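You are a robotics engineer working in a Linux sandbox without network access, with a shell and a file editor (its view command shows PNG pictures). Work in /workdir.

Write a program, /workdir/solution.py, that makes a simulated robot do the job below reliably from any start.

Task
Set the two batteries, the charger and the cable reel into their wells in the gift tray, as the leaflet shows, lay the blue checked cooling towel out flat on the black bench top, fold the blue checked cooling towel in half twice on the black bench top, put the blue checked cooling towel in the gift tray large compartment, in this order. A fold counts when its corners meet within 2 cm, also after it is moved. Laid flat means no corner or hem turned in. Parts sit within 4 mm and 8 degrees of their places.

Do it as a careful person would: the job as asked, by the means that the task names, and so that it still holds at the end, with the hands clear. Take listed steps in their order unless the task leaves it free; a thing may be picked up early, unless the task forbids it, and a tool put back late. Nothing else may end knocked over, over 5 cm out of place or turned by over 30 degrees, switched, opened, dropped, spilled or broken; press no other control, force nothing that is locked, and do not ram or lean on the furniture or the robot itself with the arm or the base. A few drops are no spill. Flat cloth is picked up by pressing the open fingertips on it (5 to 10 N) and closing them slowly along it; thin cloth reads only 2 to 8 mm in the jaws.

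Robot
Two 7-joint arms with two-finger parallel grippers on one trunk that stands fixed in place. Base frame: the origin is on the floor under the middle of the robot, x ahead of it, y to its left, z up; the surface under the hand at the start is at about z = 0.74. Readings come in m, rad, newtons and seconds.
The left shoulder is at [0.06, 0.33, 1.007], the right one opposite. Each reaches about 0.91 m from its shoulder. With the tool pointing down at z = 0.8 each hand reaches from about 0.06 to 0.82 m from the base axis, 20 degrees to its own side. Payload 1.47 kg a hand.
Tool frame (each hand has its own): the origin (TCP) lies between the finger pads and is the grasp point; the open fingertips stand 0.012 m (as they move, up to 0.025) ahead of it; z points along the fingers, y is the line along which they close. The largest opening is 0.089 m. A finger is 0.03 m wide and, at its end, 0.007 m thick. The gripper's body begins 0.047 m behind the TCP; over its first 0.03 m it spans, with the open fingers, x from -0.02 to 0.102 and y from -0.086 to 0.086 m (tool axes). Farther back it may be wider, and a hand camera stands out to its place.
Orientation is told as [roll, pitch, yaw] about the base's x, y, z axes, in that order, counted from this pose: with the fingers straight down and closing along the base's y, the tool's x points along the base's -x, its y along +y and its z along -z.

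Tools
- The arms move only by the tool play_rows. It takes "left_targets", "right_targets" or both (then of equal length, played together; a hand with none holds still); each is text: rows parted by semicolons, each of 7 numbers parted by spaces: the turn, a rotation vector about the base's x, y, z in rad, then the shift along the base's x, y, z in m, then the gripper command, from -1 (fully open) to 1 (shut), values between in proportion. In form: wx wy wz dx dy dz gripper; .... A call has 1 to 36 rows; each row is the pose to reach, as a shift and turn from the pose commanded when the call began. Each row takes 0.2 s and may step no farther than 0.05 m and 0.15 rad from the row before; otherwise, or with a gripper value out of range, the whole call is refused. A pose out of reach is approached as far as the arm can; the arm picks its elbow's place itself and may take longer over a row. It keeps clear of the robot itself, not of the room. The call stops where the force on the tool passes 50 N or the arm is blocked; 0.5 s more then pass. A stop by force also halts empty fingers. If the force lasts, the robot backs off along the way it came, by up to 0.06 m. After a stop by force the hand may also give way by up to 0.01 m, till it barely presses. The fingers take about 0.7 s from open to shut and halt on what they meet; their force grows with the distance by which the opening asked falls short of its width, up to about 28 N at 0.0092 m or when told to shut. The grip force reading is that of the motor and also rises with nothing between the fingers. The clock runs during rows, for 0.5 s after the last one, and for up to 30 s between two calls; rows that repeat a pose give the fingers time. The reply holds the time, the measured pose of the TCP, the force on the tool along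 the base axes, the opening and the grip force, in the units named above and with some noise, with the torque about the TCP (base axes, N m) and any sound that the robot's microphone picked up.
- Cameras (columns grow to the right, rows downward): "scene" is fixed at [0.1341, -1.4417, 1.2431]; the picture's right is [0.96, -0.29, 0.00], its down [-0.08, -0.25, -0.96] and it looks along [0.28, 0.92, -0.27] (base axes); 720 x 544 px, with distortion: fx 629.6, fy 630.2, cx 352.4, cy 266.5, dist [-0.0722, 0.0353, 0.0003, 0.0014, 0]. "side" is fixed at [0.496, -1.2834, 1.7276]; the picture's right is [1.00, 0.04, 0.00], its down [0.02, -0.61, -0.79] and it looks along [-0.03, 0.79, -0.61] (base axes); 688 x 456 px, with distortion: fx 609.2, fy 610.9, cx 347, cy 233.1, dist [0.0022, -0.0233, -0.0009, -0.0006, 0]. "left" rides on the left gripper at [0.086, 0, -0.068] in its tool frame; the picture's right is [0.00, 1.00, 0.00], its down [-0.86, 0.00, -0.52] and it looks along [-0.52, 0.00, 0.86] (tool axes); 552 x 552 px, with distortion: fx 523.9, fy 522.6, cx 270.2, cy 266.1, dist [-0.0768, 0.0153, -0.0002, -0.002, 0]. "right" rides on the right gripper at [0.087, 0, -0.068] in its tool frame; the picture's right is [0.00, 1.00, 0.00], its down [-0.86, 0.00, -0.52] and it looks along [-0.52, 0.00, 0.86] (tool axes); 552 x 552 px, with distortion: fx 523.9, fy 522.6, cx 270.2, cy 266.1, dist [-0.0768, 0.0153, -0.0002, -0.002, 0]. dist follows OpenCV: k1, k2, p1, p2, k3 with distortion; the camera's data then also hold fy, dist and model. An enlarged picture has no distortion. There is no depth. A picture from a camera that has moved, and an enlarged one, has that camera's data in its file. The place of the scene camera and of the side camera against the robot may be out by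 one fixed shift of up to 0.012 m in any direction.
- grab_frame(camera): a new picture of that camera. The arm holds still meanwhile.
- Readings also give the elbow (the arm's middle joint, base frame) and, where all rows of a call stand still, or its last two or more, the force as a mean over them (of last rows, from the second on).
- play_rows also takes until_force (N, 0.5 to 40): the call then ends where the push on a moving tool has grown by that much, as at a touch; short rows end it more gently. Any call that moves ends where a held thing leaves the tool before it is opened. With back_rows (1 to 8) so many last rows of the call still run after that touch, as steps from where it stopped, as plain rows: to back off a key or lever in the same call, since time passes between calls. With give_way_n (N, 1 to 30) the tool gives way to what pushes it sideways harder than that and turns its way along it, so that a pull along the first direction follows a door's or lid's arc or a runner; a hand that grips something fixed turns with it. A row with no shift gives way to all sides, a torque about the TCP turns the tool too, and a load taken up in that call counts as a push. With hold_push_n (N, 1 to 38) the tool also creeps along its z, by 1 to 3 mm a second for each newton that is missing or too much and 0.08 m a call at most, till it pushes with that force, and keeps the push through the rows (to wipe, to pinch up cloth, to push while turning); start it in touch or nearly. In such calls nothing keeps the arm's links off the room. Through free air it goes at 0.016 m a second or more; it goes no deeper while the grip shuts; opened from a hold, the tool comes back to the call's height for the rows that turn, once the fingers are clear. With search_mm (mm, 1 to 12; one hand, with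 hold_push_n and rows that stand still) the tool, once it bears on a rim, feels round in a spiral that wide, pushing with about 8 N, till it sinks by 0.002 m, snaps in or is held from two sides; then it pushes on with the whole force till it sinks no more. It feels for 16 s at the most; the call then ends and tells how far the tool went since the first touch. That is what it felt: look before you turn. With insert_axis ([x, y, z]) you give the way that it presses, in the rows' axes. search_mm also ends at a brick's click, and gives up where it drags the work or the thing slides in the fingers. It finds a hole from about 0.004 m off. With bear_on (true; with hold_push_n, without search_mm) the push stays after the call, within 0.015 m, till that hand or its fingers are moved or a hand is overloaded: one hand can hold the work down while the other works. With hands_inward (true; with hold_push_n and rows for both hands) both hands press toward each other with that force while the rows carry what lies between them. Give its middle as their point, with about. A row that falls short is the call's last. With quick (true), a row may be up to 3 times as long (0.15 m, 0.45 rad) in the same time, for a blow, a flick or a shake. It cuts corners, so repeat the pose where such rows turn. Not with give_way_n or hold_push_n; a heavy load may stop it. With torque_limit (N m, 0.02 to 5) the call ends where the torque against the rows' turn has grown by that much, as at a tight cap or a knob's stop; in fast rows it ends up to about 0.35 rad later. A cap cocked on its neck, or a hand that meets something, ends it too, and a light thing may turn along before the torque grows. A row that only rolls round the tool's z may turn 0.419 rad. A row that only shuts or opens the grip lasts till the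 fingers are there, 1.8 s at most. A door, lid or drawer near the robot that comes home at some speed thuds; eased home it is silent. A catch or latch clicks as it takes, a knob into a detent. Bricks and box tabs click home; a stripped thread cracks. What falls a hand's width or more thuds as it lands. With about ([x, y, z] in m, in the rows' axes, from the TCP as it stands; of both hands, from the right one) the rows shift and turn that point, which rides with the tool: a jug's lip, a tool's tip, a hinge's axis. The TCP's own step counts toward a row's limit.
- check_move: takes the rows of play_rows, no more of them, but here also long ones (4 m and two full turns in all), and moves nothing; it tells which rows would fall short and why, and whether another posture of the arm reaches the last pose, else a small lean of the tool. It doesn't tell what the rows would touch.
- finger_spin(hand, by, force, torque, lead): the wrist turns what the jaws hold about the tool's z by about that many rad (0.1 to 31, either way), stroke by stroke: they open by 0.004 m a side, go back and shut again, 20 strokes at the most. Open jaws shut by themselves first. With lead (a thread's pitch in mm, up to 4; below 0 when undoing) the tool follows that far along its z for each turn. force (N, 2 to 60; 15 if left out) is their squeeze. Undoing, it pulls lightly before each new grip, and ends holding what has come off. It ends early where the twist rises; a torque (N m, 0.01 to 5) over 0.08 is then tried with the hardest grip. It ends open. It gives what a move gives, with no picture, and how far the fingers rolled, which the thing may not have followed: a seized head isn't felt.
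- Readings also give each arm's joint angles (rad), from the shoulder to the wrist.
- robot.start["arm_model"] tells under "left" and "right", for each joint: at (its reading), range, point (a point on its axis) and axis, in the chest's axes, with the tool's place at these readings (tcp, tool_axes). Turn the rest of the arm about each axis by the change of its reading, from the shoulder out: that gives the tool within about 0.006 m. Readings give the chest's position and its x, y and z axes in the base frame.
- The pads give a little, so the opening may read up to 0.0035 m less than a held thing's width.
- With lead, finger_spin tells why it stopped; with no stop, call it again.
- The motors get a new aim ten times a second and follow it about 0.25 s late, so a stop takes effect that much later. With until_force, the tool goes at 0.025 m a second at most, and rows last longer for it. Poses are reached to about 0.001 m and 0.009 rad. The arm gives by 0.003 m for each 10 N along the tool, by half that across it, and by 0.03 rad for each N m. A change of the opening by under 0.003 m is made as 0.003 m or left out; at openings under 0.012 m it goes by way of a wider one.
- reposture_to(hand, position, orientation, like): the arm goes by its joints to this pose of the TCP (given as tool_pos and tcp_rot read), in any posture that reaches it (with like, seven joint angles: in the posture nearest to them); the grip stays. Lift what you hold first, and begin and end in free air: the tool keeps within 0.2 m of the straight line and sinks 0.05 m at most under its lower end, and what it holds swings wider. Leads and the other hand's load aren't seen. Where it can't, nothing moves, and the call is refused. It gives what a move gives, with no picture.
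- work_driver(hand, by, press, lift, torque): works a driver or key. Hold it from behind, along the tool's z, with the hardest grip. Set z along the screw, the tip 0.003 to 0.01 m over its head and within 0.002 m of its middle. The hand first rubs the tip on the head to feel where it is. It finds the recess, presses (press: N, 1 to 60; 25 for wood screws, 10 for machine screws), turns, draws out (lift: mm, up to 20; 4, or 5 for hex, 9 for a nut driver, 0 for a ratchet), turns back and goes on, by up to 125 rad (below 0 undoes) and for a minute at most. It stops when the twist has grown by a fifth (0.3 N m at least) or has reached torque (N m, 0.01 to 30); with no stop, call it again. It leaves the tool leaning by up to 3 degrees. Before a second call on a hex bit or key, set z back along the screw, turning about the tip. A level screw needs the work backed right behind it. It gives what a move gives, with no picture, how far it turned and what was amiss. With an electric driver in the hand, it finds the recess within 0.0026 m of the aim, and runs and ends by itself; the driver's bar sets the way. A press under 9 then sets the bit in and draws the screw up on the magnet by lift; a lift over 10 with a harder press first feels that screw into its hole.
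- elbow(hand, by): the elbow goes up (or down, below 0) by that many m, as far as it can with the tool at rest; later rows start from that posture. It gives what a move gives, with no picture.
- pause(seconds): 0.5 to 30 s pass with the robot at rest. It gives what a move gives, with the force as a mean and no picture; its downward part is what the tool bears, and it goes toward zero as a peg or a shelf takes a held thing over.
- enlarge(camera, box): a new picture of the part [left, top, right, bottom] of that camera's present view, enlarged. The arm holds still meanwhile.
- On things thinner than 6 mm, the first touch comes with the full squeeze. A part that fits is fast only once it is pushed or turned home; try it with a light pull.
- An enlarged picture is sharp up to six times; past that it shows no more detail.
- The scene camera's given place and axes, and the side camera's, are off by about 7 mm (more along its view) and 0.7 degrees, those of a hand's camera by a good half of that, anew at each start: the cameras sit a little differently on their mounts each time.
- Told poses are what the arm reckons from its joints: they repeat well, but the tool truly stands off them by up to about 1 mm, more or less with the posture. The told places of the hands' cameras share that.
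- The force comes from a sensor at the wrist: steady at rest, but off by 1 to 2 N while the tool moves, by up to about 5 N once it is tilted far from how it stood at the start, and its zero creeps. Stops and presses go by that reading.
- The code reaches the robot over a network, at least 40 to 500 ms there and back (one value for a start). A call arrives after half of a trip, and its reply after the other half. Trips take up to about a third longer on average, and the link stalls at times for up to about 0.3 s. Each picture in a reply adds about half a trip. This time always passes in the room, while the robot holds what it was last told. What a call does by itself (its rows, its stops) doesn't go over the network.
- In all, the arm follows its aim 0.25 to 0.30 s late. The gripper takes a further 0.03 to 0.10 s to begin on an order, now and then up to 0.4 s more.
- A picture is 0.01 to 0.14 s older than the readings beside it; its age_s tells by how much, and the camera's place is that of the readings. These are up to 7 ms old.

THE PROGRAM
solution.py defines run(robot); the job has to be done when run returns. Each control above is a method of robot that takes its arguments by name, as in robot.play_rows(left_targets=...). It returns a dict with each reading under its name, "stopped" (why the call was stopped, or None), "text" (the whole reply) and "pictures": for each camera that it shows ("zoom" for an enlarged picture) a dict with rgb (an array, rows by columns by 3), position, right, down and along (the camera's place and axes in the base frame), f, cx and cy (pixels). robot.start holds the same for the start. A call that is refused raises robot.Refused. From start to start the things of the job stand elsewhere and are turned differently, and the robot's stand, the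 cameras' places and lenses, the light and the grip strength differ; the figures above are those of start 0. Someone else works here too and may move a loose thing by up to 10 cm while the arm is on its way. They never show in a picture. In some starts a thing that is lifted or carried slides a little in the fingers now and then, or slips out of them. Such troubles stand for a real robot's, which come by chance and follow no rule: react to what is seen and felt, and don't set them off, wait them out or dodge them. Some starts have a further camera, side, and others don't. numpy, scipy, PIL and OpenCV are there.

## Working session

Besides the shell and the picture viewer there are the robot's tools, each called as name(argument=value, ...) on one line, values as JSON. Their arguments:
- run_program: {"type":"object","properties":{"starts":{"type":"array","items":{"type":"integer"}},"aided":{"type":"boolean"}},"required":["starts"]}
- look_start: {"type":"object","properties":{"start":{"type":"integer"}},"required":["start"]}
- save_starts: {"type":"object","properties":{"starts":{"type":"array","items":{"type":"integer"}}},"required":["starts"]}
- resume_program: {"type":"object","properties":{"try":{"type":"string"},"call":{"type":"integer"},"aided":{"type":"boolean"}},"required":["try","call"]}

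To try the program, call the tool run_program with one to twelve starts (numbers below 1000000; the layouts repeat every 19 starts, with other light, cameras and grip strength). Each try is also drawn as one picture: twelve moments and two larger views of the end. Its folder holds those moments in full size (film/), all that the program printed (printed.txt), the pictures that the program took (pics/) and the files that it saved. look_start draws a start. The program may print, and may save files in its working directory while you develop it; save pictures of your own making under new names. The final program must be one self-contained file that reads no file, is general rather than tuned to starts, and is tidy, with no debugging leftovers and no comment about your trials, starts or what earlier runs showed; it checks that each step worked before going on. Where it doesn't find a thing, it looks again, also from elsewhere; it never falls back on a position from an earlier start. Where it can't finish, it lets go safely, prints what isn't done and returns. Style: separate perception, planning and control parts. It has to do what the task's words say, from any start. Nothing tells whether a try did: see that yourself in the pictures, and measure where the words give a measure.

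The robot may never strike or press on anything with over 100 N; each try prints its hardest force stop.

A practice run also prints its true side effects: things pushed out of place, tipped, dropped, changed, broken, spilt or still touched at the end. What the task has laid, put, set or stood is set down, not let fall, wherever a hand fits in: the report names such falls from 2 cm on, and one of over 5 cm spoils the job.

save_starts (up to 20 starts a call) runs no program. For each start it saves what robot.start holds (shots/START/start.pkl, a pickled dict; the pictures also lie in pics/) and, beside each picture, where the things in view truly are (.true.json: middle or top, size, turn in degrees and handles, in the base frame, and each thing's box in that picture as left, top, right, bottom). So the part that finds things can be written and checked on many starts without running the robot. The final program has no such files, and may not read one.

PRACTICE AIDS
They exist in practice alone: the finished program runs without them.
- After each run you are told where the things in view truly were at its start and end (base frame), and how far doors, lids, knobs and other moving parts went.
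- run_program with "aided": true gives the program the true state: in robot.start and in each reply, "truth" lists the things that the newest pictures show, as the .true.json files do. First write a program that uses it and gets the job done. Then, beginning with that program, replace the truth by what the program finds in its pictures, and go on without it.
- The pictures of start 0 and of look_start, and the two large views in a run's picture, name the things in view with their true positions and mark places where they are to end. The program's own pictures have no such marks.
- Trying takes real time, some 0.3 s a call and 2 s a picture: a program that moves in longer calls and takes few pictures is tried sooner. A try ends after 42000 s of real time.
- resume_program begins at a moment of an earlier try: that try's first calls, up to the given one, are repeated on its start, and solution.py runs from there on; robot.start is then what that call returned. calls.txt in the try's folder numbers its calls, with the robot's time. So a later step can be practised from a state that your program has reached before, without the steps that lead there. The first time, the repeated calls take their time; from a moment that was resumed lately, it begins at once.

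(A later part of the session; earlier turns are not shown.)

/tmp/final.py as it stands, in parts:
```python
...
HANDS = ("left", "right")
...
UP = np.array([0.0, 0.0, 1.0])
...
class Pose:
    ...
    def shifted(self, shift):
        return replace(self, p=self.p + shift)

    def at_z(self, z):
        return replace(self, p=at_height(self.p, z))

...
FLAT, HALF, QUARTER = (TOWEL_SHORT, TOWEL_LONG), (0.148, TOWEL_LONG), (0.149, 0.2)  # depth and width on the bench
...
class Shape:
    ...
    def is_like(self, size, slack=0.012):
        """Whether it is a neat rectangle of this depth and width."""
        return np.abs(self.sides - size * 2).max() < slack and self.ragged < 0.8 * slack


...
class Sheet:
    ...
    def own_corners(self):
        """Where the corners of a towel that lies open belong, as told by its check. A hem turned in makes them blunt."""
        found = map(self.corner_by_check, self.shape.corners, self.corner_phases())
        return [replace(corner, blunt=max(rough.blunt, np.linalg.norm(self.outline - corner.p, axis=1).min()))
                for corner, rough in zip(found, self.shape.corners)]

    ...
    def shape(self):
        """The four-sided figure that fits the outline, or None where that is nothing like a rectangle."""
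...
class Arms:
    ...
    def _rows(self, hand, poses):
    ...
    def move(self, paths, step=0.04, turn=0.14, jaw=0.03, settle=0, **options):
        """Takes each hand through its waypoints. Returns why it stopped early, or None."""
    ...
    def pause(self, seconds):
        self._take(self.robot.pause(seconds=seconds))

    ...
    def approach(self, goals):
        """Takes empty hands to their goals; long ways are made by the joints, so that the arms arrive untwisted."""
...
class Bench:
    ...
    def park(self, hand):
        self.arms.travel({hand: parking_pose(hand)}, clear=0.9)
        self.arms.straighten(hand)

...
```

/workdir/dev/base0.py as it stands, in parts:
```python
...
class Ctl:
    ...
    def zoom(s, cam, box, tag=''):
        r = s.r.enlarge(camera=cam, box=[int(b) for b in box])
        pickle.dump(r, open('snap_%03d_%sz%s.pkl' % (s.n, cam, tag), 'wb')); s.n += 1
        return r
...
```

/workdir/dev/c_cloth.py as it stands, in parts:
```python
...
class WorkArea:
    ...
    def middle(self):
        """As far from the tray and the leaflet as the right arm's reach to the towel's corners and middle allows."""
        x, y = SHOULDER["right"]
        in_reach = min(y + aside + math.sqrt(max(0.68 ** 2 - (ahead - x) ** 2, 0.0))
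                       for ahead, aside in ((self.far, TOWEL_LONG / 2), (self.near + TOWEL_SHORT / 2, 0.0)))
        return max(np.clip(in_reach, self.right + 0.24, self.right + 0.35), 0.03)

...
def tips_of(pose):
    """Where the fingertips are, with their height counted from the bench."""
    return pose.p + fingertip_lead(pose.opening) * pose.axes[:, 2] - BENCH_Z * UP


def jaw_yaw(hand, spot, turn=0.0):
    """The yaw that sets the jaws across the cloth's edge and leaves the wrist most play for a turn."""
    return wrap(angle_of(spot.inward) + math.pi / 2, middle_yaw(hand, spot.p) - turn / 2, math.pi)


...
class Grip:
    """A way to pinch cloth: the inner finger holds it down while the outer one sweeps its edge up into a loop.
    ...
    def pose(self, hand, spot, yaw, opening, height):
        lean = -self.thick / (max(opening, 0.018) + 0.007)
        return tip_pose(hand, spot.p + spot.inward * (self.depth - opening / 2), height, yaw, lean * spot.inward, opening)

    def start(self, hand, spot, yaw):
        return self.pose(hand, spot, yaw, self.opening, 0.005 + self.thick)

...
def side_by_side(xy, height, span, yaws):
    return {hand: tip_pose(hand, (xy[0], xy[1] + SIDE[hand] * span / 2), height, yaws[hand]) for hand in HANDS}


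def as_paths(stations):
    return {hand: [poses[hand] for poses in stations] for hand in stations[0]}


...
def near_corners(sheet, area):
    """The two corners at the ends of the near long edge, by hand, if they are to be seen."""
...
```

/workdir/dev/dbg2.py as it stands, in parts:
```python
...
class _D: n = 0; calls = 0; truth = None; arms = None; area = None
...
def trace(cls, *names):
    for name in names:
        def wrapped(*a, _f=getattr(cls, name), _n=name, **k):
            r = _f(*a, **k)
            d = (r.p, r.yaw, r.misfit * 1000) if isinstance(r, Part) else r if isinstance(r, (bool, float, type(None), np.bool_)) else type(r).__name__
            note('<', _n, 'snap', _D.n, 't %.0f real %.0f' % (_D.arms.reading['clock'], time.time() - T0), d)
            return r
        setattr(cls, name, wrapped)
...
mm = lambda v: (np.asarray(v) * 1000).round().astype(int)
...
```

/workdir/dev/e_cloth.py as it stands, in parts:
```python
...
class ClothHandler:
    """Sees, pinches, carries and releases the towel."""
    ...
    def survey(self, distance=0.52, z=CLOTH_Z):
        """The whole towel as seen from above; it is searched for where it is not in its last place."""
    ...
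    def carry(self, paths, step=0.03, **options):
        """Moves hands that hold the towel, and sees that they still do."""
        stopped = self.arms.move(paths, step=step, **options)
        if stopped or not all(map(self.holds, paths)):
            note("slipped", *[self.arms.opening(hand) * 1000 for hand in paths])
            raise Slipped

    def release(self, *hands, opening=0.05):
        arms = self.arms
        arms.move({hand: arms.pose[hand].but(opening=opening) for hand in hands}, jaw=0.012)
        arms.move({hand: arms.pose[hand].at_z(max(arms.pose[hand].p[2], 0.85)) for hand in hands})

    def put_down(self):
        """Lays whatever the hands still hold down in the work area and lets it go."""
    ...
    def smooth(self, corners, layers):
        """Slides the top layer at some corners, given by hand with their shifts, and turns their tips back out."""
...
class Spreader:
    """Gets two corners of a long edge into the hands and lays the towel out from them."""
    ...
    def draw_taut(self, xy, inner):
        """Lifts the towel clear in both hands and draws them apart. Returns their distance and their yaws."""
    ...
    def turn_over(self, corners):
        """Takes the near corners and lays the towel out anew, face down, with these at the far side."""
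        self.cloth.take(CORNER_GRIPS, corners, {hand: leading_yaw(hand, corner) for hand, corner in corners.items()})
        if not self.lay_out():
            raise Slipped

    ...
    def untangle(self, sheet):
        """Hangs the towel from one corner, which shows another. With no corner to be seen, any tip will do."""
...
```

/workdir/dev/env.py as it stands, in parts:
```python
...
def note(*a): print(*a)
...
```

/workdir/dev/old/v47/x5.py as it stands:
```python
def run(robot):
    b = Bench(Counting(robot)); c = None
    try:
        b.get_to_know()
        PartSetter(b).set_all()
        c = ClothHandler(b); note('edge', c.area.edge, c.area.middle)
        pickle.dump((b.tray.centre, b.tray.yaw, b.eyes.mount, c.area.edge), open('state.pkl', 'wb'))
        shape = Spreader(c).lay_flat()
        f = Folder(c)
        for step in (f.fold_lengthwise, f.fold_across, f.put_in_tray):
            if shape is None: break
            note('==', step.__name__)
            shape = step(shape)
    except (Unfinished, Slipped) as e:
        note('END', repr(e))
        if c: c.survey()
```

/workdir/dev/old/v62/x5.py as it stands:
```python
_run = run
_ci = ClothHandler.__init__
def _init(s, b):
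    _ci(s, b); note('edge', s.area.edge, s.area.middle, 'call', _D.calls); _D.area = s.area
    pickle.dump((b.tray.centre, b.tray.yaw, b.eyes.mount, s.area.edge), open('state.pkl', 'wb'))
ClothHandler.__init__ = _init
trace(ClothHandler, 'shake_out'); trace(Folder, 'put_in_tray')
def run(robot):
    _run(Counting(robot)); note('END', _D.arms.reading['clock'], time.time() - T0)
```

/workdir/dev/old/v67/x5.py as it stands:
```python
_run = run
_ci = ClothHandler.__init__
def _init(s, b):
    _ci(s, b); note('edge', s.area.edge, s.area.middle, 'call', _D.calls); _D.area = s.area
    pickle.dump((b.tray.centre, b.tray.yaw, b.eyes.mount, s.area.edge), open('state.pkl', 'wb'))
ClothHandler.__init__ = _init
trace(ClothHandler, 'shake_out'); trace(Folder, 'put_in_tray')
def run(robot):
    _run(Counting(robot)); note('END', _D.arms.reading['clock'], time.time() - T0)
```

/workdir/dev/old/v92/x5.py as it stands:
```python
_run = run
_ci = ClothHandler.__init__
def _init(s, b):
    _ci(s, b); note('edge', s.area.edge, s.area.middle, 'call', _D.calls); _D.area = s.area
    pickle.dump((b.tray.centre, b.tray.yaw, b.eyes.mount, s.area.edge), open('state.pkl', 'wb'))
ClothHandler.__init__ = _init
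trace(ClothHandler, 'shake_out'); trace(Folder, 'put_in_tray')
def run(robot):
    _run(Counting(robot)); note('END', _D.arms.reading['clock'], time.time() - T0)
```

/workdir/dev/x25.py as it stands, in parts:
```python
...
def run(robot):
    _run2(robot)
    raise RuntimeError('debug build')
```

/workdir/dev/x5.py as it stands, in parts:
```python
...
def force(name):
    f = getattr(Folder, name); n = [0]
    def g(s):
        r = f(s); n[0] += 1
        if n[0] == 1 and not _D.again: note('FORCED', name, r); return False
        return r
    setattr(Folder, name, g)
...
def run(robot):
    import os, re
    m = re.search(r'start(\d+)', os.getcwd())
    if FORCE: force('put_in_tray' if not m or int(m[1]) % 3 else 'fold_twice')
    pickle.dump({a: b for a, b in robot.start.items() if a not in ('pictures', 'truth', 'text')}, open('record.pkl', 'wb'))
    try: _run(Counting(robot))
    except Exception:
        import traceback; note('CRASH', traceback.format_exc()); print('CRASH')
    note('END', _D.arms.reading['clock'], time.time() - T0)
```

```bash
cd /workdir/dev; cat d_ctl.py; cat mk.sh; cat mkr.py; cat dbg.py | head -120
```

```text
# ---------------------------------------------------------------- control
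class Arms:
    """Moves the hands through poses and keeps the newest readings."""

    def __init__(self, robot):
        self.robot = robot
        self.reading = robot.start
        self.pose = {}
        for hand in HANDS:
            self.pose[hand] = Pose(np.zeros(3), 0.0, opening=robot.start[hand + "_opening"])
        self._take(robot.start)

    def _take(self, reply):
        self.reading = reply
        for hand, old in self.pose.items():
            axes = Rotation.from_euler("xyz", reply[hand + "_tcp_rot"]).as_matrix() @ TOOL_DOWN
            self.pose[hand] = Pose.from_axes(reply[hand + "_tool_pos"], axes, old.yaw, old.opening)

    @property
    def clock(self):
        return self.reading["clock"]

    def opening(self, hand):
        return self.reading[hand + "_opening"]

    def force(self, hand):
        return np.array(self.reading.get(hand + "_mean force", self.reading[hand + "_force"]))

    def load(self, hand):
        return np.concatenate([self.force(hand), self.reading[hand + "_wrist_torque"]])

    def _rows(self, hand, poses):
        start = self.pose[hand]
        rows = []
        for pose in poses:
            turn = Rotation.from_matrix(pose.axes @ start.axes.T).as_rotvec()
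            grip = np.clip(1 - 2 * pose.opening / FULL_OPENING, -1, 1)
            rows.append(" ".join("%.5f" % v for v in (*turn, *(pose.p - start.p), grip)))
        return "; ".join(rows)

    def _sample(self, paths, step, turn, jaw):
        """Cuts the hands' waypoint lists into rows of equal number."""
        rows = {hand: [] for hand in paths}
        last = {hand: self.pose[hand] for hand in paths}
        for goals in zip(*paths.values()):
            goals = dict(zip(paths, goals))
            count = max(max(np.linalg.norm(goals[h].p - last[h].p) / step,
                            last[h].turn_to(goals[h]) / turn,
                            abs(goals[h].opening - last[h].opening) / jaw) for h in paths)
            count = max(1, math.ceil(count - 1e-6))
            for hand in paths:
                rows[hand] += [last[hand].toward(goals[hand], (k + 1) / count) for k in range(count)]
            last = goals
        return rows

    def move(self, paths, step=0.04, turn=0.14, jaw=0.03, settle=0, **options):
        """Takes each hand through its waypoints. Returns why it stopped early, or None."""
        paths = {h: [p] if isinstance(p, Pose) else list(p) for h, p in paths.items()}
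        for hand in paths:
            paths[hand] += paths[hand][-1:] * settle
        for _ in range(8):
            rows = self._sample(paths, step, turn, jaw)
            count = min(36, *map(len, rows.values()))
            while count > 1 and any(self.pose[h].turn_to(p) > 3.0 for h in rows for p in rows[h][:count]):
                count -= 1
            reply = self.robot.play_rows(
                **{h + "_targets": self._rows(h, rows[h][:count]) for h in rows}, **options)
            for hand in rows:
                old, new = self.pose[hand], rows[hand][count - 1]
                self.pose[hand] = old.but(yaw=(old.yaw + new.yaw) / 2, opening=new.opening)
            self._take(reply)
            paths = {hand: rows[hand][count:] for hand in rows}
            if reply["stopped"] or not any(paths.values()):
                break
        return reply["stopped"]

    def pause(self, seconds):
        self._take(self.robot.pause(seconds=seconds))

    def swing(self, hand, pose):
        """Takes a hand to a pose by its joints, ending with the elbow up and the wrist untwisted."""
        azimuth = angle_of(wrist_offset(hand, pose))
        side = -1 if hand == "left" else 1
        like = [side * azimuth, -0.1, 0.0, 1.9, 0.0, 1.2, side * (azimuth - pose.yaw) - math.pi]
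        turn = Rotation.from_matrix(pose.axes @ TOOL_DOWN).as_euler("xyz")
        reply = self.robot.reposture_to(hand=hand, position=pose.p.tolist(), orientation=turn.tolist(), like=like)
        self.pose[hand] = self.pose[hand].but(yaw=pose.yaw)
        self._take(reply)

    def is_twisted(self, hand):
        joints = self.reading[hand + "_joint angles"]
        return abs(joints[2]) > 0.9 or abs(joints[4]) > 0.7 or joints[5] < 0

    def straighten(self, hand):
        """Brings a drifted arm back to its plain posture, with the hand where it is."""
        if self.is_twisted(hand):
            with contextlib.suppress(self.robot.Refused):
                self.swing(hand, self.pose[hand])

    def approach(self, goals):
        """Takes empty hands to their goals; long ways are made by the joints, so that the arms arrive untwisted."""
        for hand, goal in goals.items():
            now = self.pose[hand]
            if self.is_twisted(hand) or np.linalg.norm((goal.p - now.p)[:2]) > 0.15 or now.turn_to(goal) > 1.7:
                self.move({hand: within_reach(hand, now.at_z(max(now.p[2], 0.9)))})
                with contextlib.suppress(self.robot.Refused):
                    self.swing(hand, within_reach(hand, goal.at_z(max(goal.p[2], 0.92))))
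        return self.travel(goals, clear=0.83)

    def is_at(self, hand, pose):
        return np.linalg.norm(self.pose[hand].p - pose.p) < 0.008 and self.pose[hand].turn_to(pose) < 0.06

    def travel(self, goals, clear=0.0):
        """Takes hands through free air, no lower on the way than `clear`, and sees that they arrive."""
        paths = {}
        for hand, goal in goals.items():
            now = self.pose[hand]
            path = [now.at_z(max(now.p[2], clear)), goal.at_z(max(goal.p[2], clear)), goal]
            paths[hand] = [within_reach(hand, pose) for pose in path]
        for _ in range(2):
            if self.move(paths) and any(np.linalg.norm(self.force(hand)) > 15 for hand in goals):
                self.move({hand: self.pose[hand].shifted(0.05 * UP) for hand in goals})
            if all(self.is_at(hand, path[-1]) for hand, path in paths.items()):
                return True
            paths = {hand: path[1:] or path for hand, path in paths.items()}
        for hand, path in paths.items():
            if not self.is_at(hand, path[-1]):
                self.move({hand: self.pose[hand].at_z(max(self.pose[hand].p[2], 0.9))})
                try:
                    self.swing(hand, path[-1].at_z(max(path[-1].p[2], 0.9)))
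                except self.robot.Refused:
                    return False
                self.move({hand: path[-1]})
        return all(self.is_at(hand, path[-1]) for hand, path in paths.items())


class Eyes:
    """Takes pictures with the hands' cameras and keeps what is known about their mounts."""

    def __init__(self, robot):
        self.robot = robot
        self.mount = {hand: np.zeros(6) for hand in HANDS}

    def look(self, hand):
        return View(self.robot.grab_frame(camera=hand)["pictures"][hand], self.mount[hand])
#!/bin/bash
cd /workdir/dev; cat a_head.py b_see.py b_tray.py $(ls b_cloth.py 2>/dev/null) c_plan.py $(ls c_cloth.py 2>/dev/null) d_ctl.py e_parts.py $(ls e_cloth.py 2>/dev/null) dbg2.py "$@" > ../solution.py; python3 -m py_compile ../solution.py
"""python3 mkr.py x14.py 'PARAMS' run:call:flatsnap ... -> solution.py with the states embedded (keyed by clock)"""
import sys,glob,pickle,subprocess,numpy as np,os
cache=pickle.load(open('states.pkl','rb')) if os.path.exists('states.pkl') else {}
for a in sys.argv[3:]:
    from t18 import sheet_of
    run,call,snap=a.split(':'); r,s=run.split('s'); d='/workdir/runs/%s_start%s/'%(r,s)
    t=[float(l.split()[1]) for l in open(d+'calls.txt') if l.split()[0]==call][0]
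    c,y,m,e=pickle.load(open(d+'state.pkl','rb'))
    ph=np.array(sheet_of(glob.glob(d+'snap_%03d_*.pkl'%int(snap))[0])[0].corner_phases()).tolist() if snap.isdigit() else [v for v in cache.values() if v[0]==snap][0][6]
    cache[t]=(run,c.tolist(),float(y),{k:v.tolist() for k,v in m.items()},float(e),int(call),ph)
pickle.dump(cache,open('states.pkl','wb'))
open('_st.py','w').write('STATES = %r\nP = dict(%s)\n'%(cache,sys.argv[2])+'''
def resume(robot):
    name, c, y, m, e, call, ph = STATES[min(STATES, key=lambda t: abs(t - robot.start['clock']))]
    b = resumed_bench(Counting(robot)); b.tray = Tray(np.array(c), y); b.eyes.mount = {k: np.array(v) for k, v in m.items()}
    b.find_edge = lambda: e; _D.calls = call
    pickle.dump((b.tray.centre, b.tray.yaw, b.eyes.mount, e), open('state.pkl', 'wb'))
    c = ClothHandler(b); _D.area = c.area; note(name, P)
    f = Folder.__new__(Folder); f.cloth, f.arms, f.area, f.phases = c, c.arms, c.area, [np.array(v) for v in ph]
    return name, c, f
''')
subprocess.run(['./mk.sh','_st.py','xlib.py',sys.argv[1]])
import time, pickle
T0 = time.time()
def print(*a):
    with open("log.txt", "a") as f: f.write(" ".join(str(x) for x in a) + "\n")
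CAM_AT = np.array([0.0865, 0, -0.068]); CAM_TILT = 0.544
def view_pose(target, dist, yaw, tilt=CAM_TILT, opening=FULL_OPENING):
    pose = Pose(np.zeros(3), yaw, heading(yaw) * tilt, opening)
    R = pose.axes; along = R @ np.array([-0.5177, 0, 0.8556])
    return pose.but(p=np.array(target) - dist * along - R @ CAM_AT)
class X(Arms):
    n = 0
    def __init__(s, robot):
        Arms.__init__(s, robot)
        for h, sg in (('left', 1), ('right', -1)):
            j7 = robot.start[h + '_joint angles'][6]
            s.pose[h].yaw = wrap(s.pose[h].yaw, sg * (math.pi - 0.3 + j7))
            if s.opening(h) < 0.012 and robot.start[h + '_grip_force'] > 10: s.pose[h].opening = 0.
    def move(s, paths, **k):
        paths = {h: [within_reach(h, q) for q in ([p] if isinstance(p, Pose) else p)] for h, p in paths.items()} if 'hold_push_n' not in k else paths
        r = Arms.move(s, paths, **k)
        for h, p in paths.items():
            g = p if isinstance(p, Pose) else p[-1]
            if not r and 'hold_push_n' not in k and (np.linalg.norm(g.p - s.pose[h].p) > 0.009 or g.turn_to(s.pose[h]) > 0.04): print('SHORT', h, g.p.round(3), round(g.yaw,2), g.lean.round(2), s.pose[h].p.round(3), round(s.pose[h].yaw,2), s.pose[h].lean.round(2), s.reading[h+'_joint angles'])
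        if r and 'changed by as much' not in r: print('STOP', r)
        return r
    def snap(s, cam, tag=''):
        r = s.robot.grab_frame(camera=cam)
        pic = dict(r['pictures'][cam]); pic['truth'] = r.get('truth'); pic['pose'] = {h: vars(p) for h, p in s.pose.items()}
        pickle.dump(pic, open('snap_%03d_%s%s.pkl' % (s.n, cam, tag), 'wb')); s.n += 1
        t = [t for t in r.get('truth', []) if 'towel' in t['name']]
        if t:
            s.tw = t[0]; s.cs = np.array(t[0]['own_corners'])
            print('  snap', s.n - 1, cam, tag, *[str(v).replace(' ','') if k in ('own_corners', 'lies_open', 'top_z') else (k, v) for k, v in t[0].items() if k not in ('name', 'centre', 'corners')])
        return pic
    def rd(s, tag=''):
        r = s.reading
        print(tag, 't', r['clock'], 'real %.0f' % (time.time() - T0), *[str((h[0], r[h + '_tool_pos'], round(s.pose[h].yaw, 2), r[h + '_force'], r[h + '_opening'])).replace(' ','') for h in HANDS])
    def pinch(s, spots, opening=0.035, force=7, n=6):
        s.move({h: Pose(at_height(p, 0.80), y, opening=opening) for h, (p, y) in spots.items()})
        s.move({h: s.pose[h].at_z(0.769) for h in spots})
        s.move({h: s.pose[h] for h in spots}, settle=1, hold_push_n=force)
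        s.rd('touch')
        s.move({h: s.pose[h].but(opening=0.) for h in spots}, jaw=opening / n, settle=1, hold_push_n=force)
        s.rd('pinched')
TIP = 0.025
def tip_pose(p, yaw, lean=(0, 0), opening=0.):
    q = Pose(p, yaw, lean, opening)
    return q.shifted(-TIP * q.axes[:, 2])
YL, YR = 1.5 * math.pi, -1.5 * math.pi
YAW = {'left': YL, 'right': YR}
def seq(ps): return {h: [p[h] for p in ps] for h in ps[0]}
def look(a, x, y, dist=0.5):
    a.move({'left': view_pose([x, y, 0.74], dist, math.pi * 1.5, 0.4), 'right': Pose([0.4, -0.38, 1.0], -4.7)})
    a.snap('left')
def zoom(a, h, box=(176, 270, 376, 470), tag=''):
    r = a.robot.enlarge(camera=h, box=list(box))
    pic = dict(r['pictures']['zoom']); pic['truth'] = r.get('truth')
    pickle.dump(pic, open('snap_%03d_z%s%s.pkl' % (a.n, h[0], tag), 'wb')); a.n += 1
    t = [t for t in r.get('truth') or [] if 'towel' in t['name']]
    if t: a.cs = np.array(t[0]['own_corners'])
def home(a):
    for h, s in (('left', 1), ('right', -1)):
        a.swing(h, Pose([0.45, 0.33 * s, 0.95], 4.0 * s)); print(h, a.reading[h + '_joint angles'], a.reading['clock'])
def jaw_yaw(h, inward, near): return wrap(angle_of(inward) + math.pi / 2, near, math.pi)
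def grab(a, spots, depth=0.032, w=0.05, force=7, z0=0.769):
    ps = {h: Pose(at_height(c[:2] + i * (depth - w / 2), z0), jaw_yaw(h, i, near), opening=w) for h, (c, i, near) in spots.items()}
    a.move({h: [p.at_z(0.85), p] for h, p in ps.items()})
    a.move({h: a.pose[h] for h in ps}, settle=1, hold_push_n=force); a.rd('touch')
    for _ in range(3):
        if not a.move({h: a.pose[h].but(opening=0.) for h in ps}, jaw=0.007, hold_push_n=force): break
        for h in ps: a.pose[h].opening = a.opening(h)
    a.rd('pinched')
    return ps
def arc(a, start, goal, turn, lean, rise, zend=0.012):
    def at(t, z, l):
        return {h: tip_pose(at_height(start[h].p[:2] + (goal[h] - start[h].p[:2]) * t, 0.74 + z), start[h].yaw + turn[h] * min(1, t / 0.9), lean[h] * l) for h in start}
    return seq([at(0.06, 0.3 * rise, 0), at(0.25, 0.8 * rise, 0.3), at(0.5, rise, 0.6), at(0.75, 0.8 * rise, 0.9), at(0.92, 0.35 * rise, 1), at(1.0, zend, 1)])
def release(a, hs, w=0.04):
    a.move({h: a.pose[h].but(opening=w) for h in hs}, jaw=0.015)
    a.move({h: a.pose[h].shifted([0, 0, 0.1]) for h in hs})
def stack(a, h, c, inward, near, depth, w, force, t0=0., t1=0., n=8, tag=''):
    y = jaw_yaw(h, inward, near); s = c[:2] + inward * (depth - w / 2)
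    def at(z, t, o): return tip_pose(at_height(s, z), y, -inward * t, o)
    a.move({h: [at(0.82, t0, w), at(0.749, t0, w)]})
    a.move({h: a.pose[h]}, settle=2, hold_push_n=force); a.rd('touch' + tag)
    z = (a.pose[h].p + TIP * a.pose[h].axes[:, 2])[2]
    zoom(a, h, (126, 200, 426, 500))
    for _ in range(3):
        if not a.move({h: at(z, t1, 0.)}, jaw=w / n, hold_push_n=force): break
        a.pose[h].opening = a.opening(h)
    a.rd('pinched'); zoom(a, h)

def scoop(a, h, c, inward, near, depth, w, thick, force=10, n=8):
    y = jaw_yaw(h, inward, near); s = c[:2] + inward * (depth - w / 2)
    def at(z, o): return tip_pose(at_height(s, z), y, -inward * thick / (max(o, 0.018) + 0.007), o)
    a.move({h: [at(0.82, w), at(0.746 + thick, w)]})
    a.move({h: a.pose[h]}, settle=2, hold_push_n=force); a.rd('touch'); print(a.reading[h + '_wrist_torque'])
    z = (a.pose[h].p + TIP * a.pose[h].axes[:, 2])[2]
    zoom(a, h, (126, 200, 426, 500))
    for _ in range(3):
        o0 = a.opening(h)
        if not a.move({h: [at(z + 0.002 * (1 - o / w), o) for o in np.linspace(w, 0, n + 1) if o < o0 - 0.002 or o == 0]}, hold_push_n=force): break
        a.pose[h].opening = a.opening(h)
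    a.rd('pinched'); zoom(a, h)
    return {h: Pose(at_height(s, z), y)}
def px(pic, P):
    d = np.asarray(P) - pic['position']; z = d @ pic['along']
    return pic['cx'] + pic['f'] * (d @ pic['right']) / z, pic['cy'] + pic['f'] * (d @ pic['down']) / z
def peek(a, h, c, yaw, tag='', tilt=-0.35, dist=0.2, half=80):
    q = view_pose(c, dist, yaw, tilt)
    a.move({h: [a.pose[h].at_z(max(a.pose[h].p[2], 0.82)), q]})
    zoom(a, h, (270 - half, 266 - half, 270 + half, 266 + half), tag)
```

```bash
cd /workdir/dev; cat dbg2.py; sed -n 60,131p a_head.py; grep -h "^edge" ../runs/10?_start*/log.txt | awk '{print substr($2,1,5), substr($3,1,5)}' | sort | uniq | tr '\n' ';'; cat raw.py pv.py
```

```text
# ---- debug layer (not in the final file)
import time, pickle
T0 = time.time()
np.set_printoptions(precision=3, suppress=True, linewidth=200)
def _fmt(x):
    if isinstance(x, (float, np.floating)): return "%.3f" % x
    if isinstance(x, (tuple, list)): return "(" + " ".join(_fmt(v) for v in x) + ")"
    return str(x)
def note(*a):
    with open("log.txt", "a") as f: f.write(" ".join(_fmt(x) for x in a) + "\n")
class _D: n = 0; calls = 0; truth = None; arms = None; area = None
_take0 = Arms._take
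def _take(s, r): _D.arms = s; _take0(s, r)
Arms._take = _take
_move0 = Arms.move
def _move(s, paths, **k):
    r = _move0(s, paths, **k)
    for h, p in paths.items():
        g = p if isinstance(p, Pose) else list(p)[-1]
        if not r and 'hold_push_n' not in k and (np.linalg.norm(g.p - s.pose[h].p) > 0.009 or g.turn_to(s.pose[h]) > 0.05):
            note('SHORT', h, g.p, g.yaw, g.lean, s.pose[h].p, s.pose[h].yaw, s.pose[h].lean, s.reading[h + '_joint angles'])
    if r and 'changed by as much' not in r: note('STOP', r, s.reading['clock'], *[s.pose[h].p for h in paths])
    return r
Arms.move = _move
def _look(s, hand):
    r = s.robot.grab_frame(camera=hand)
    pic = dict(r['pictures'][hand]); pic['truth'] = _D.truth = r.get('truth'); pic['mount'] = s.mount[hand]
    if _D.area: pic['area'] = (_D.area.edge, _D.area.tray.centre, _D.area.tray.yaw)
    pic['pose'] = {h: vars(p) for h, p in _D.arms.pose.items()}
    pickle.dump(pic, open('snap_%03d_%s.pkl' % (_D.n, hand), 'wb')); _D.n += 1
    return View(pic, s.mount[hand])
Eyes.look = _look
def trace(cls, *names):
    for name in names:
        def wrapped(*a, _f=getattr(cls, name), _n=name, **k):
            r = _f(*a, **k)
            d = (r.p, r.yaw, r.misfit * 1000) if isinstance(r, Part) else r if isinstance(r, (bool, float, type(None), np.bool_)) else type(r).__name__
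            note('<', _n, 'snap', _D.n, 't %.0f real %.0f' % (_D.arms.reading['clock'], time.time() - T0), d)
            return r
        setattr(cls, name, wrapped)
_fm = fit_mount
def fit_mount(s):
    m, e = _fm(s); note('mount', s[0][1].kind.name, (m * 1000).round(1), e.round(1)); return m, e
trace(Bench, 'get_to_know')
trace(PartSetter, 'try_to_set')
def check_held(e, tray, old, o):
    ts = [t for t in _D.truth or [] if e.kind.name in t['name']]
    t = min(ts, key=lambda t: np.linalg.norm(t['centre'] - e.p), default=None)
    note('held', e.kind.name[:3], _D.n - 1, t and ((t['centre'] - e.p) * 1000).round(1), t and t['tilt'], 'o', o, 'tray', ((tray.centre - old.centre) * 1000).round(1), tray.quality)
STILL = 1.0
def towel_truth():
    t = [t for t in _D.truth or [] if 'towel' in t['name']]
    if not t: return t
    c = np.array(t[0]['own_corners']); d = np.linalg.norm(c[:, None] - c, axis=2).max()
    return (str(c.round(3).tolist()).replace(' ', ''), t[0].get('lies_open'), 'spread %.0f' % (d * 1000) if d < 0.1 else '')
def resumed_bench(robot):
    """Rebuilds the program's state at a resumed moment from /workdir/dev/state."""
    b = Bench(robot)
    for h, sg in (('left', 1), ('right', -1)):
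        j = robot.start[h + '_joint angles']
        b.arms.pose[h].yaw = wrap(b.arms.pose[h].yaw, angle_of(wrist_offset(h, b.arms.pose[h])) + sg * (math.pi + j[6]))
        if b.arms.opening(h) < 0.012 and robot.start[h + '_grip_force'] > 10: b.arms.pose[h].opening = 0.
    return b
CAP = 11000
mm = lambda v: (np.asarray(v) * 1000).round().astype(int)
def tips():
    t = [t for t in _D.truth or [] if 'towel' in t['name']]
    if not t: return ''
    c = np.array(t[0]['own_corners']); D = np.linalg.norm(c[:, None] - c, axis=2); f = lambda v: '%d,%d,%d' % tuple(mm(v))
    if D.max() < .15: return ' '.join(f(v - [*c.mean(0)[:2], .741]) for v in c) + ' SPREAD %.0f' % (D.max() * 1000)
    o = np.argsort(c[:, 1]); return ' '.join('%d%d:%s z%d' % (*sorted(p), f(c[max(p)] - c[min(p)]), 1000 * c[p, 2].max() - 741) for p in (o[:2], o[2:]))
trace(Spreader, 'lay_out', 'lay_triangle', 'trail')
_sv = ClothHandler.survey
def _survey(s, *a, **k):
    _D.area = s.area
    if time.time() - T0 > CAP: raise Unfinished('time cap')
    r = _sv(s, *a, **k); sh = r.shape
    note('survey', _D.n - 1, 'call', _D.calls, r.area / TOWEL_LONG / TOWEL_SHORT, sh and ((sh.sides * 1000).round(), round(sh.ragged * 1000), [round(c.blunt * 1000) for c in sh.corners]), *((towel_truth() or []) if r.area > .07 or not sh else [tips()])); return r
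ClothHandler.survey = _survey
def zoom(a, h, box=(176, 270, 376, 470)):
    r = a.robot.enlarge(camera=h, box=list(box))
    pic = dict(r['pictures']['zoom']); pic['truth'] = _D.truth = r.get('truth')
    pickle.dump(pic, open('snap_%03d_z%s.pkl' % (_D.n, h[0]), 'wb')); _D.n += 1
def peek(cloth, tag, hand='left'):
    cloth.eyes.look(hand); note(tag, _D.n - 1, *(towel_truth() or []), *[(tips_of(cloth.arms.pose[h]), cloth.arms.force(h)) for h in HANDS if cloth.holds(h)])
class Counting:
    def __init__(s, robot): s._r = robot
    def __getattr__(s, n):
        v = getattr(s._r, n)
        if n in ('start', 'Refused'): return v
        def f(**k):
            _D.calls += 1
            try: r = v(**k)
            except s._r.Refused as e:
                pickle.dump((n, k, None), open('record.pkl', 'ab')); note('REFUSED', n, str(e)[:100]); raise
            pickle.dump((n, k, {a: b for a, b in r.items() if a not in ('pictures', 'truth', 'text')}), open('record.pkl', 'ab'))
            return r
        return f
def scene(c, p, half=45, cam='scene'):
    pic = c.arms.robot.grab_frame(camera=cam)['pictures'][cam]; u, v = View(pic).pixels(p)
    r = c.arms.robot.enlarge(camera=cam, box=[int(u - half), int(v - half), int(u + half), int(v + half)])
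    pic = dict(r['pictures']['zoom']); pic['truth'] = _D.truth = r.get('truth')
    pickle.dump(pic, open('snap_%03d_zs.pkl' % _D.n, 'wb')); _D.n += 1
_tr0 = Arms.travel
def _travel(s, goals, clear=0.0):
    j0 = {h: s.reading[h + '_joint angles'] for h in goals}
    r = _tr0(s, goals, clear)
    for h in goals:
        j = s.reading[h + '_joint angles']
        if JOINTS and (abs(j[2]) > 0.7 or abs(j[4]) > 0.7): note('J', h, s.pose[h].p, s.pose[h].yaw, np.round(j0[h][:6], 1), np.round(j[:6], 1))
    return r
Arms.travel = _travel
JOINTS = False
def true_part(kind, xy):
    ts = [t for t in _D.truth or [] if kind.name in t['name']]
    if kind is BATTERY and len(ts) > 1: return [(t['centre'], t['tilt']) for t in ts]
    return [(t['centre'], t['yaw'], t['tilt']) for t in ts]
trace(PartSetter, 'clear_tray', 'take_out')
def rel(tag, cloth=None, hand=None):
    """corners relative to the lowest one, mm"""
    t = [t for t in _D.truth or [] if 'towel' in t['name']]
    if not t: return note(tag, _D.n - 1, 'no truth')
    c = np.array(t[0]['own_corners']); d = np.linalg.norm(c[:, None] - c, axis=2).max()
    note(tag, _D.n - 1, c.mean(0)[:2], ' '.join('%d,%d,%d' % tuple(v) for v in ((c - [*c.mean(0)[:2], .741]) * 1000).round()), 'SPREAD %.0f' % (d * 1000))
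    return np.array(middle) / 1000, yaw, max(sides) / 1000, min(sides) / 1000


def disc(size):
    return cv2.getStructuringElement(cv2.MORPH_ELLIPSE, (round(size) | 1,) * 2)


@dataclass
class Pose:
    """A hand's state: TCP, turn about the vertical (not wrapped), lean and jaw opening.

    `lean` points the way the wrist is tipped away from the TCP; its length is the angle."""
    p: np.ndarray
    yaw: float
    lean: np.ndarray = (0.0, 0.0)
    opening: float = FULL_OPENING

    def __post_init__(self):
        self.p = np.array(self.p, float)
        self.lean = np.array(self.lean, float)

    @property
    def axes(self):
        tip = Rotation.from_rotvec([-self.lean[1], self.lean[0], 0.0])
        return (tip * Rotation.from_rotvec([0.0, 0.0, self.yaw])).as_matrix() @ TOOL_DOWN

    @staticmethod
    def from_axes(p, axes, near_yaw, opening):
        back = -axes[:, 2]
        lean = unit(back[:2]) * math.acos(np.clip(back[2], -1, 1))
        upright = Rotation.from_rotvec([lean[1], -lean[0], 0.0]).as_matrix() @ axes
        return Pose(p, wrap(angle_of(-upright[:2, 0]), near_yaw), lean, opening)

    def but(self, **changes):
        return replace(self, **changes)

    def shifted(self, shift):
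        return replace(self, p=self.p + shift)

    def at_z(self, z):
        return replace(self, p=at_height(self.p, z))

    def toward(self, other, share):
        def mix(a, b):
            return a + (b - a) * share
        return Pose(mix(self.p, other.p), mix(self.yaw, other.yaw), mix(self.lean, other.lean),
                    mix(self.opening, other.opening))

    def turn_to(self, other):
        return abs(other.yaw - self.yaw) + np.linalg.norm(other.lean - self.lean)


def arm_stretch(hand, pose):
    """How far the wrist joint has to be from the shoulder for this pose."""
    along = pose.axes[:, 2]
    d = pose.p - 0.247 * along - at_height(SHOULDER[hand], 1.007)
    return math.hypot(d @ along, np.linalg.norm(np.cross(d, along)) - 0.076)


def wrist_offset(hand, pose):
    return pose.p[:2] - 0.247 * pose.axes[:2, 2] - SHOULDER[hand]


def within_reach(hand, pose):
    """The pose, leant toward the shoulder or away from it as far as is needed to reach it."""
    home = unit(SHOULDER[hand] - pose.p[:2]) * (1 if arm_stretch(hand, pose) > MOST_STRETCH else -1)
    for extra in np.arange(0.0, 1.1, 0.02):
        leant = pose.but(lean=pose.lean + extra * home)
        if LEAST_STRETCH < arm_stretch(hand, leant) <= MOST_STRETCH and np.linalg.norm(wrist_offset(hand, leant)) > 0.18:
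            return leant
    return pose

0.214 0.210;0.214 0.245;0.216 0.160;0.216 0.245;0.218 0.209;0.218 0.245;0.264 0.233;0.266 0.232;0.268 0.230;0.314 0.159;0.314 0.196;0.316 0.030;0.316 0.194;0.362 0.131;0.364 0.126;from ld import *
ims=[];lab=[]
for a in sys.argv[3:]:
    run,nums=a.split(':'); r,s=run.split('s')
    for n in nums.split(','):
        p=load(glob.glob('/workdir/runs/%s_start%s/snap_%03d_*.pkl'%(r,s,int(n)))[0])
        ims.append(marked(p)); lab.append('%s:%s'%(run,n))
mont('/workdir/v/a.jpg',ims,int(sys.argv[1]),int(sys.argv[2]),labels=lab)
"""pv.py COLS SIZE HALF run:snaps : plan views of snaps, centred on the towel"""
from env import *
ims=[];lab=[]; N=int(sys.argv[2]); half=float(sys.argv[3])
for a in sys.argv[4:]:
    run,nums=a.split(':'); r,s=run.split('s')
    for n in nums.split(','):
        p=load(glob.glob('/workdir/runs/%s_start%s/snap_%03d_*.pkl'%(r,s,int(n)))[0]); v=View(p,p.get('mount',np.zeros(6))); t=tw(p)
        c=(np.array(t['own_corners']).mean(0) if half<.09 else t['centre']) if t else v.on_level(v.middle,.747)[0]
        g=(np.arange(N)-N/2)*2*half/N; X,Y=np.meshgrid(c[0]-g,c[1]-g,indexing='ij')
        im=np.clip(v.sample(np.dstack([X,Y,np.full(X.shape,.747)]))[...,::-1],0,255).astype(np.uint8).copy()
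        for k,q in enumerate(t['own_corners'] if t else []):
            u=tuple(int(N/2+(c[i]-q[i])*N/2/half) for i in (1,0)); cv2.circle(im,u,2,(0,0,255),-1); cv2.putText(im,str(k),(u[0]+3,u[1]),0,.4,(0,0,255))
        ims.append(im); lab.append('%s:%s'%(s,n))
mont('/workdir/v/a.jpg',ims,int(sys.argv[1]),N,labels=lab)
```

```bash
cd /workdir/dev; grep -H "^edge" ../runs/10?_start1{33,35,36,39,40,42,44,47}/log.txt | cut -c9-60; cat > x26.py <<'EOF'
import os, re
_m = re.search(r'start(\d+)', os.getcwd()); START = int(_m[1]) if _m else 0
DIP = [0.05]
def _lay_out(self):
    area, cloth, arms = self.area, self.cloth, self.arms
    span, yaws = self.draw_taut((area.near + 0.07, area.middle), {"left": math.pi / 4, "right": -math.pi / 4})
    if span > 0.39:
        return False
    h = 0.275 - DIP[0]
    line = [(area.edge - 0.025, 0.32), (area.edge - 0.025, h), (area.edge + 0.3 - h, h), (area.far - 0.05, 0.04), (area.far - 0.02, 0.006)]
    st = [side_by_side((x, area.middle), height, span, yaws) for x, height in line]
    r = arms.robot.check_move(**{hd + '_targets': arms._rows(hd, [s[hd] for s in st[:2]]) for hd in HANDS})
    note('check', r['text'][:300].replace('\n', ' '))
    cloth.carry(as_paths(st[:2]))
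    note('hung', *[(mm(arms.pose[hd].p - st[1][hd].p), arms.force(hd)) for hd in HANDS])
    cloth.carry(as_paths(st[2:]))
    cloth.release(*HANDS)
    cloth.last_seen = area.centre
    return True
Spreader.lay_out = _lay_out
trace(Spreader, 'lay_out')
def state(sheet, tag):
    t = [t for t in _D.truth or [] if 'towel' in t['name']]
    C = np.array(t[0]['own_corners']); own = sheet.own_corners()
    idx = [int(np.argmin(np.linalg.norm(C[:, :2] - c.p, axis=1))) for c in own]
    note('ST', tag, _D.n - 1, ' | '.join('%s%d b%d in%d z%d' % (n, i, mm(c.blunt), mm((C[i, :2] - c.p) @ c.inward), mm(C[i, 2]) - 741) for n, i, c in zip(('NR', 'FR', 'FL', 'NL'), idx, own)))
    return own, idx
def uncrease(cloth, hand, corner, d_in, cover, c, wait=0):
    arms, yaw = cloth.arms, jaw_yaw(hand, corner)
    cloth.bench.park(HANDS[hand == 'left'])
    g = Grip(d_in - cover, d_in, 4, 0.0); back = replace(corner, p=corner.p + 0.03 * corner.inward)
    first = g.pose(hand, back, yaw, g.opening, 0.005)
    arms.approach({hand: first.shifted(0.035 * UP)})
    arms.move({hand: first}, step=0.01, settle=2)
    arms.move({hand: first}, settle=5, hold_push_n=3)
    z = tips_of(arms.pose[hand])[2]
    arms.move({hand: [g.pose(hand, s, yaw, g.opening, z + 0.003) for s in (back, back, corner)]}, step=0.006, settle=1)
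    arms.move({hand: g.pose(hand, corner, yaw, g.opening, z + 0.001)}, settle=4, hold_push_n=10 if wait else 4)
    z = tips_of(arms.pose[hand])[2]
    zoom(arms, hand, (146, 230, 396, 480))
    if wait: arms.pause(wait)
    else: arms.move({hand: [g.pose(hand, corner, yaw, g.opening - c * s, z) for s in (0.5, 1.0)]}, settle=3, hold_push_n=4)
    zoom(arms, hand, (146, 230, 396, 480))
    arms.move({hand: arms.pose[hand].at_z(0.84)})
SETS = [(30, 3, 8, 0), (36, 3, 13, 0), (24, 1, 9, 0), (44, 3, 20, 0), (30, 1, 15, 0), (30, 3, 0, 20000)]
def pack_towel(bench):
    cloth = ClothHandler(bench); sp = Spreader(cloth); turns = 0
    for _ in range(14):
        if bench.arms.clock > 1250: break
        sheet = cloth.survey(); shape = sheet.shape
        try:
            if shape and shape.is_like(FLAT, 0.03) and np.linalg.norm(shape.middle - sp.area.centre) < 0.05:
                own, idx = state(sheet, 'laid%d' % mm(DIP[0]))
                ears = [c for c in own[1:3] if c.blunt > 0.008]
                for c in ears: cloth.smooth({"left" if c.p[1] > shape.middle[1] else "right": (c, np.zeros(2))}, layers=1)
                if ears: sheet = cloth.survey(); own, idx = state(sheet, 'smooth')
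                if START in (133, 136, 140, 144, 153, 155):
                    k = 1 if idx[1] % 2 else 2; P = SETS[(turns + START) % len(SETS)]
                    uncrease(cloth, 'right' if k == 1 else 'left', own[k], *np.array(P) / 1000)
                    sheet = cloth.survey(); own, idx = state(sheet, 'unc' + str(P).replace(' ', ''))
                turns += 1; DIP[0] = (0.05, 0.05, 0.09, 0.09)[(turns + START) % 4]
                if turns > 6: break
            corners = near_corners(sheet, sp.area)
            if corners: sp.turn_over(corners)
            else: sp.untangle(sheet)
        except Slipped:
            cloth.put_down()
CAP = 3000
_run2 = run
def run(robot):
    _run2(robot)
    raise RuntimeError('debug build')
EOF
./mk.sh x5.py x26.py
```

```text
100_start133/log.txt:edge 0.214 0.210 call 126
100_start135/log.txt:edge 0.362 0.131 call 224
100_start136/log.txt:edge 0.266 0.232 call 201
101_start139/log.txt:edge 0.268 0.230 call 131
101_start140/log.txt:edge 0.218 0.209 call 175
101_start142/log.txt:edge 0.214 0.245 call 134
101_start144/log.txt:edge 0.314 0.196 call 200
101_start147/log.txt:edge 0.314 0.196 call 151
```

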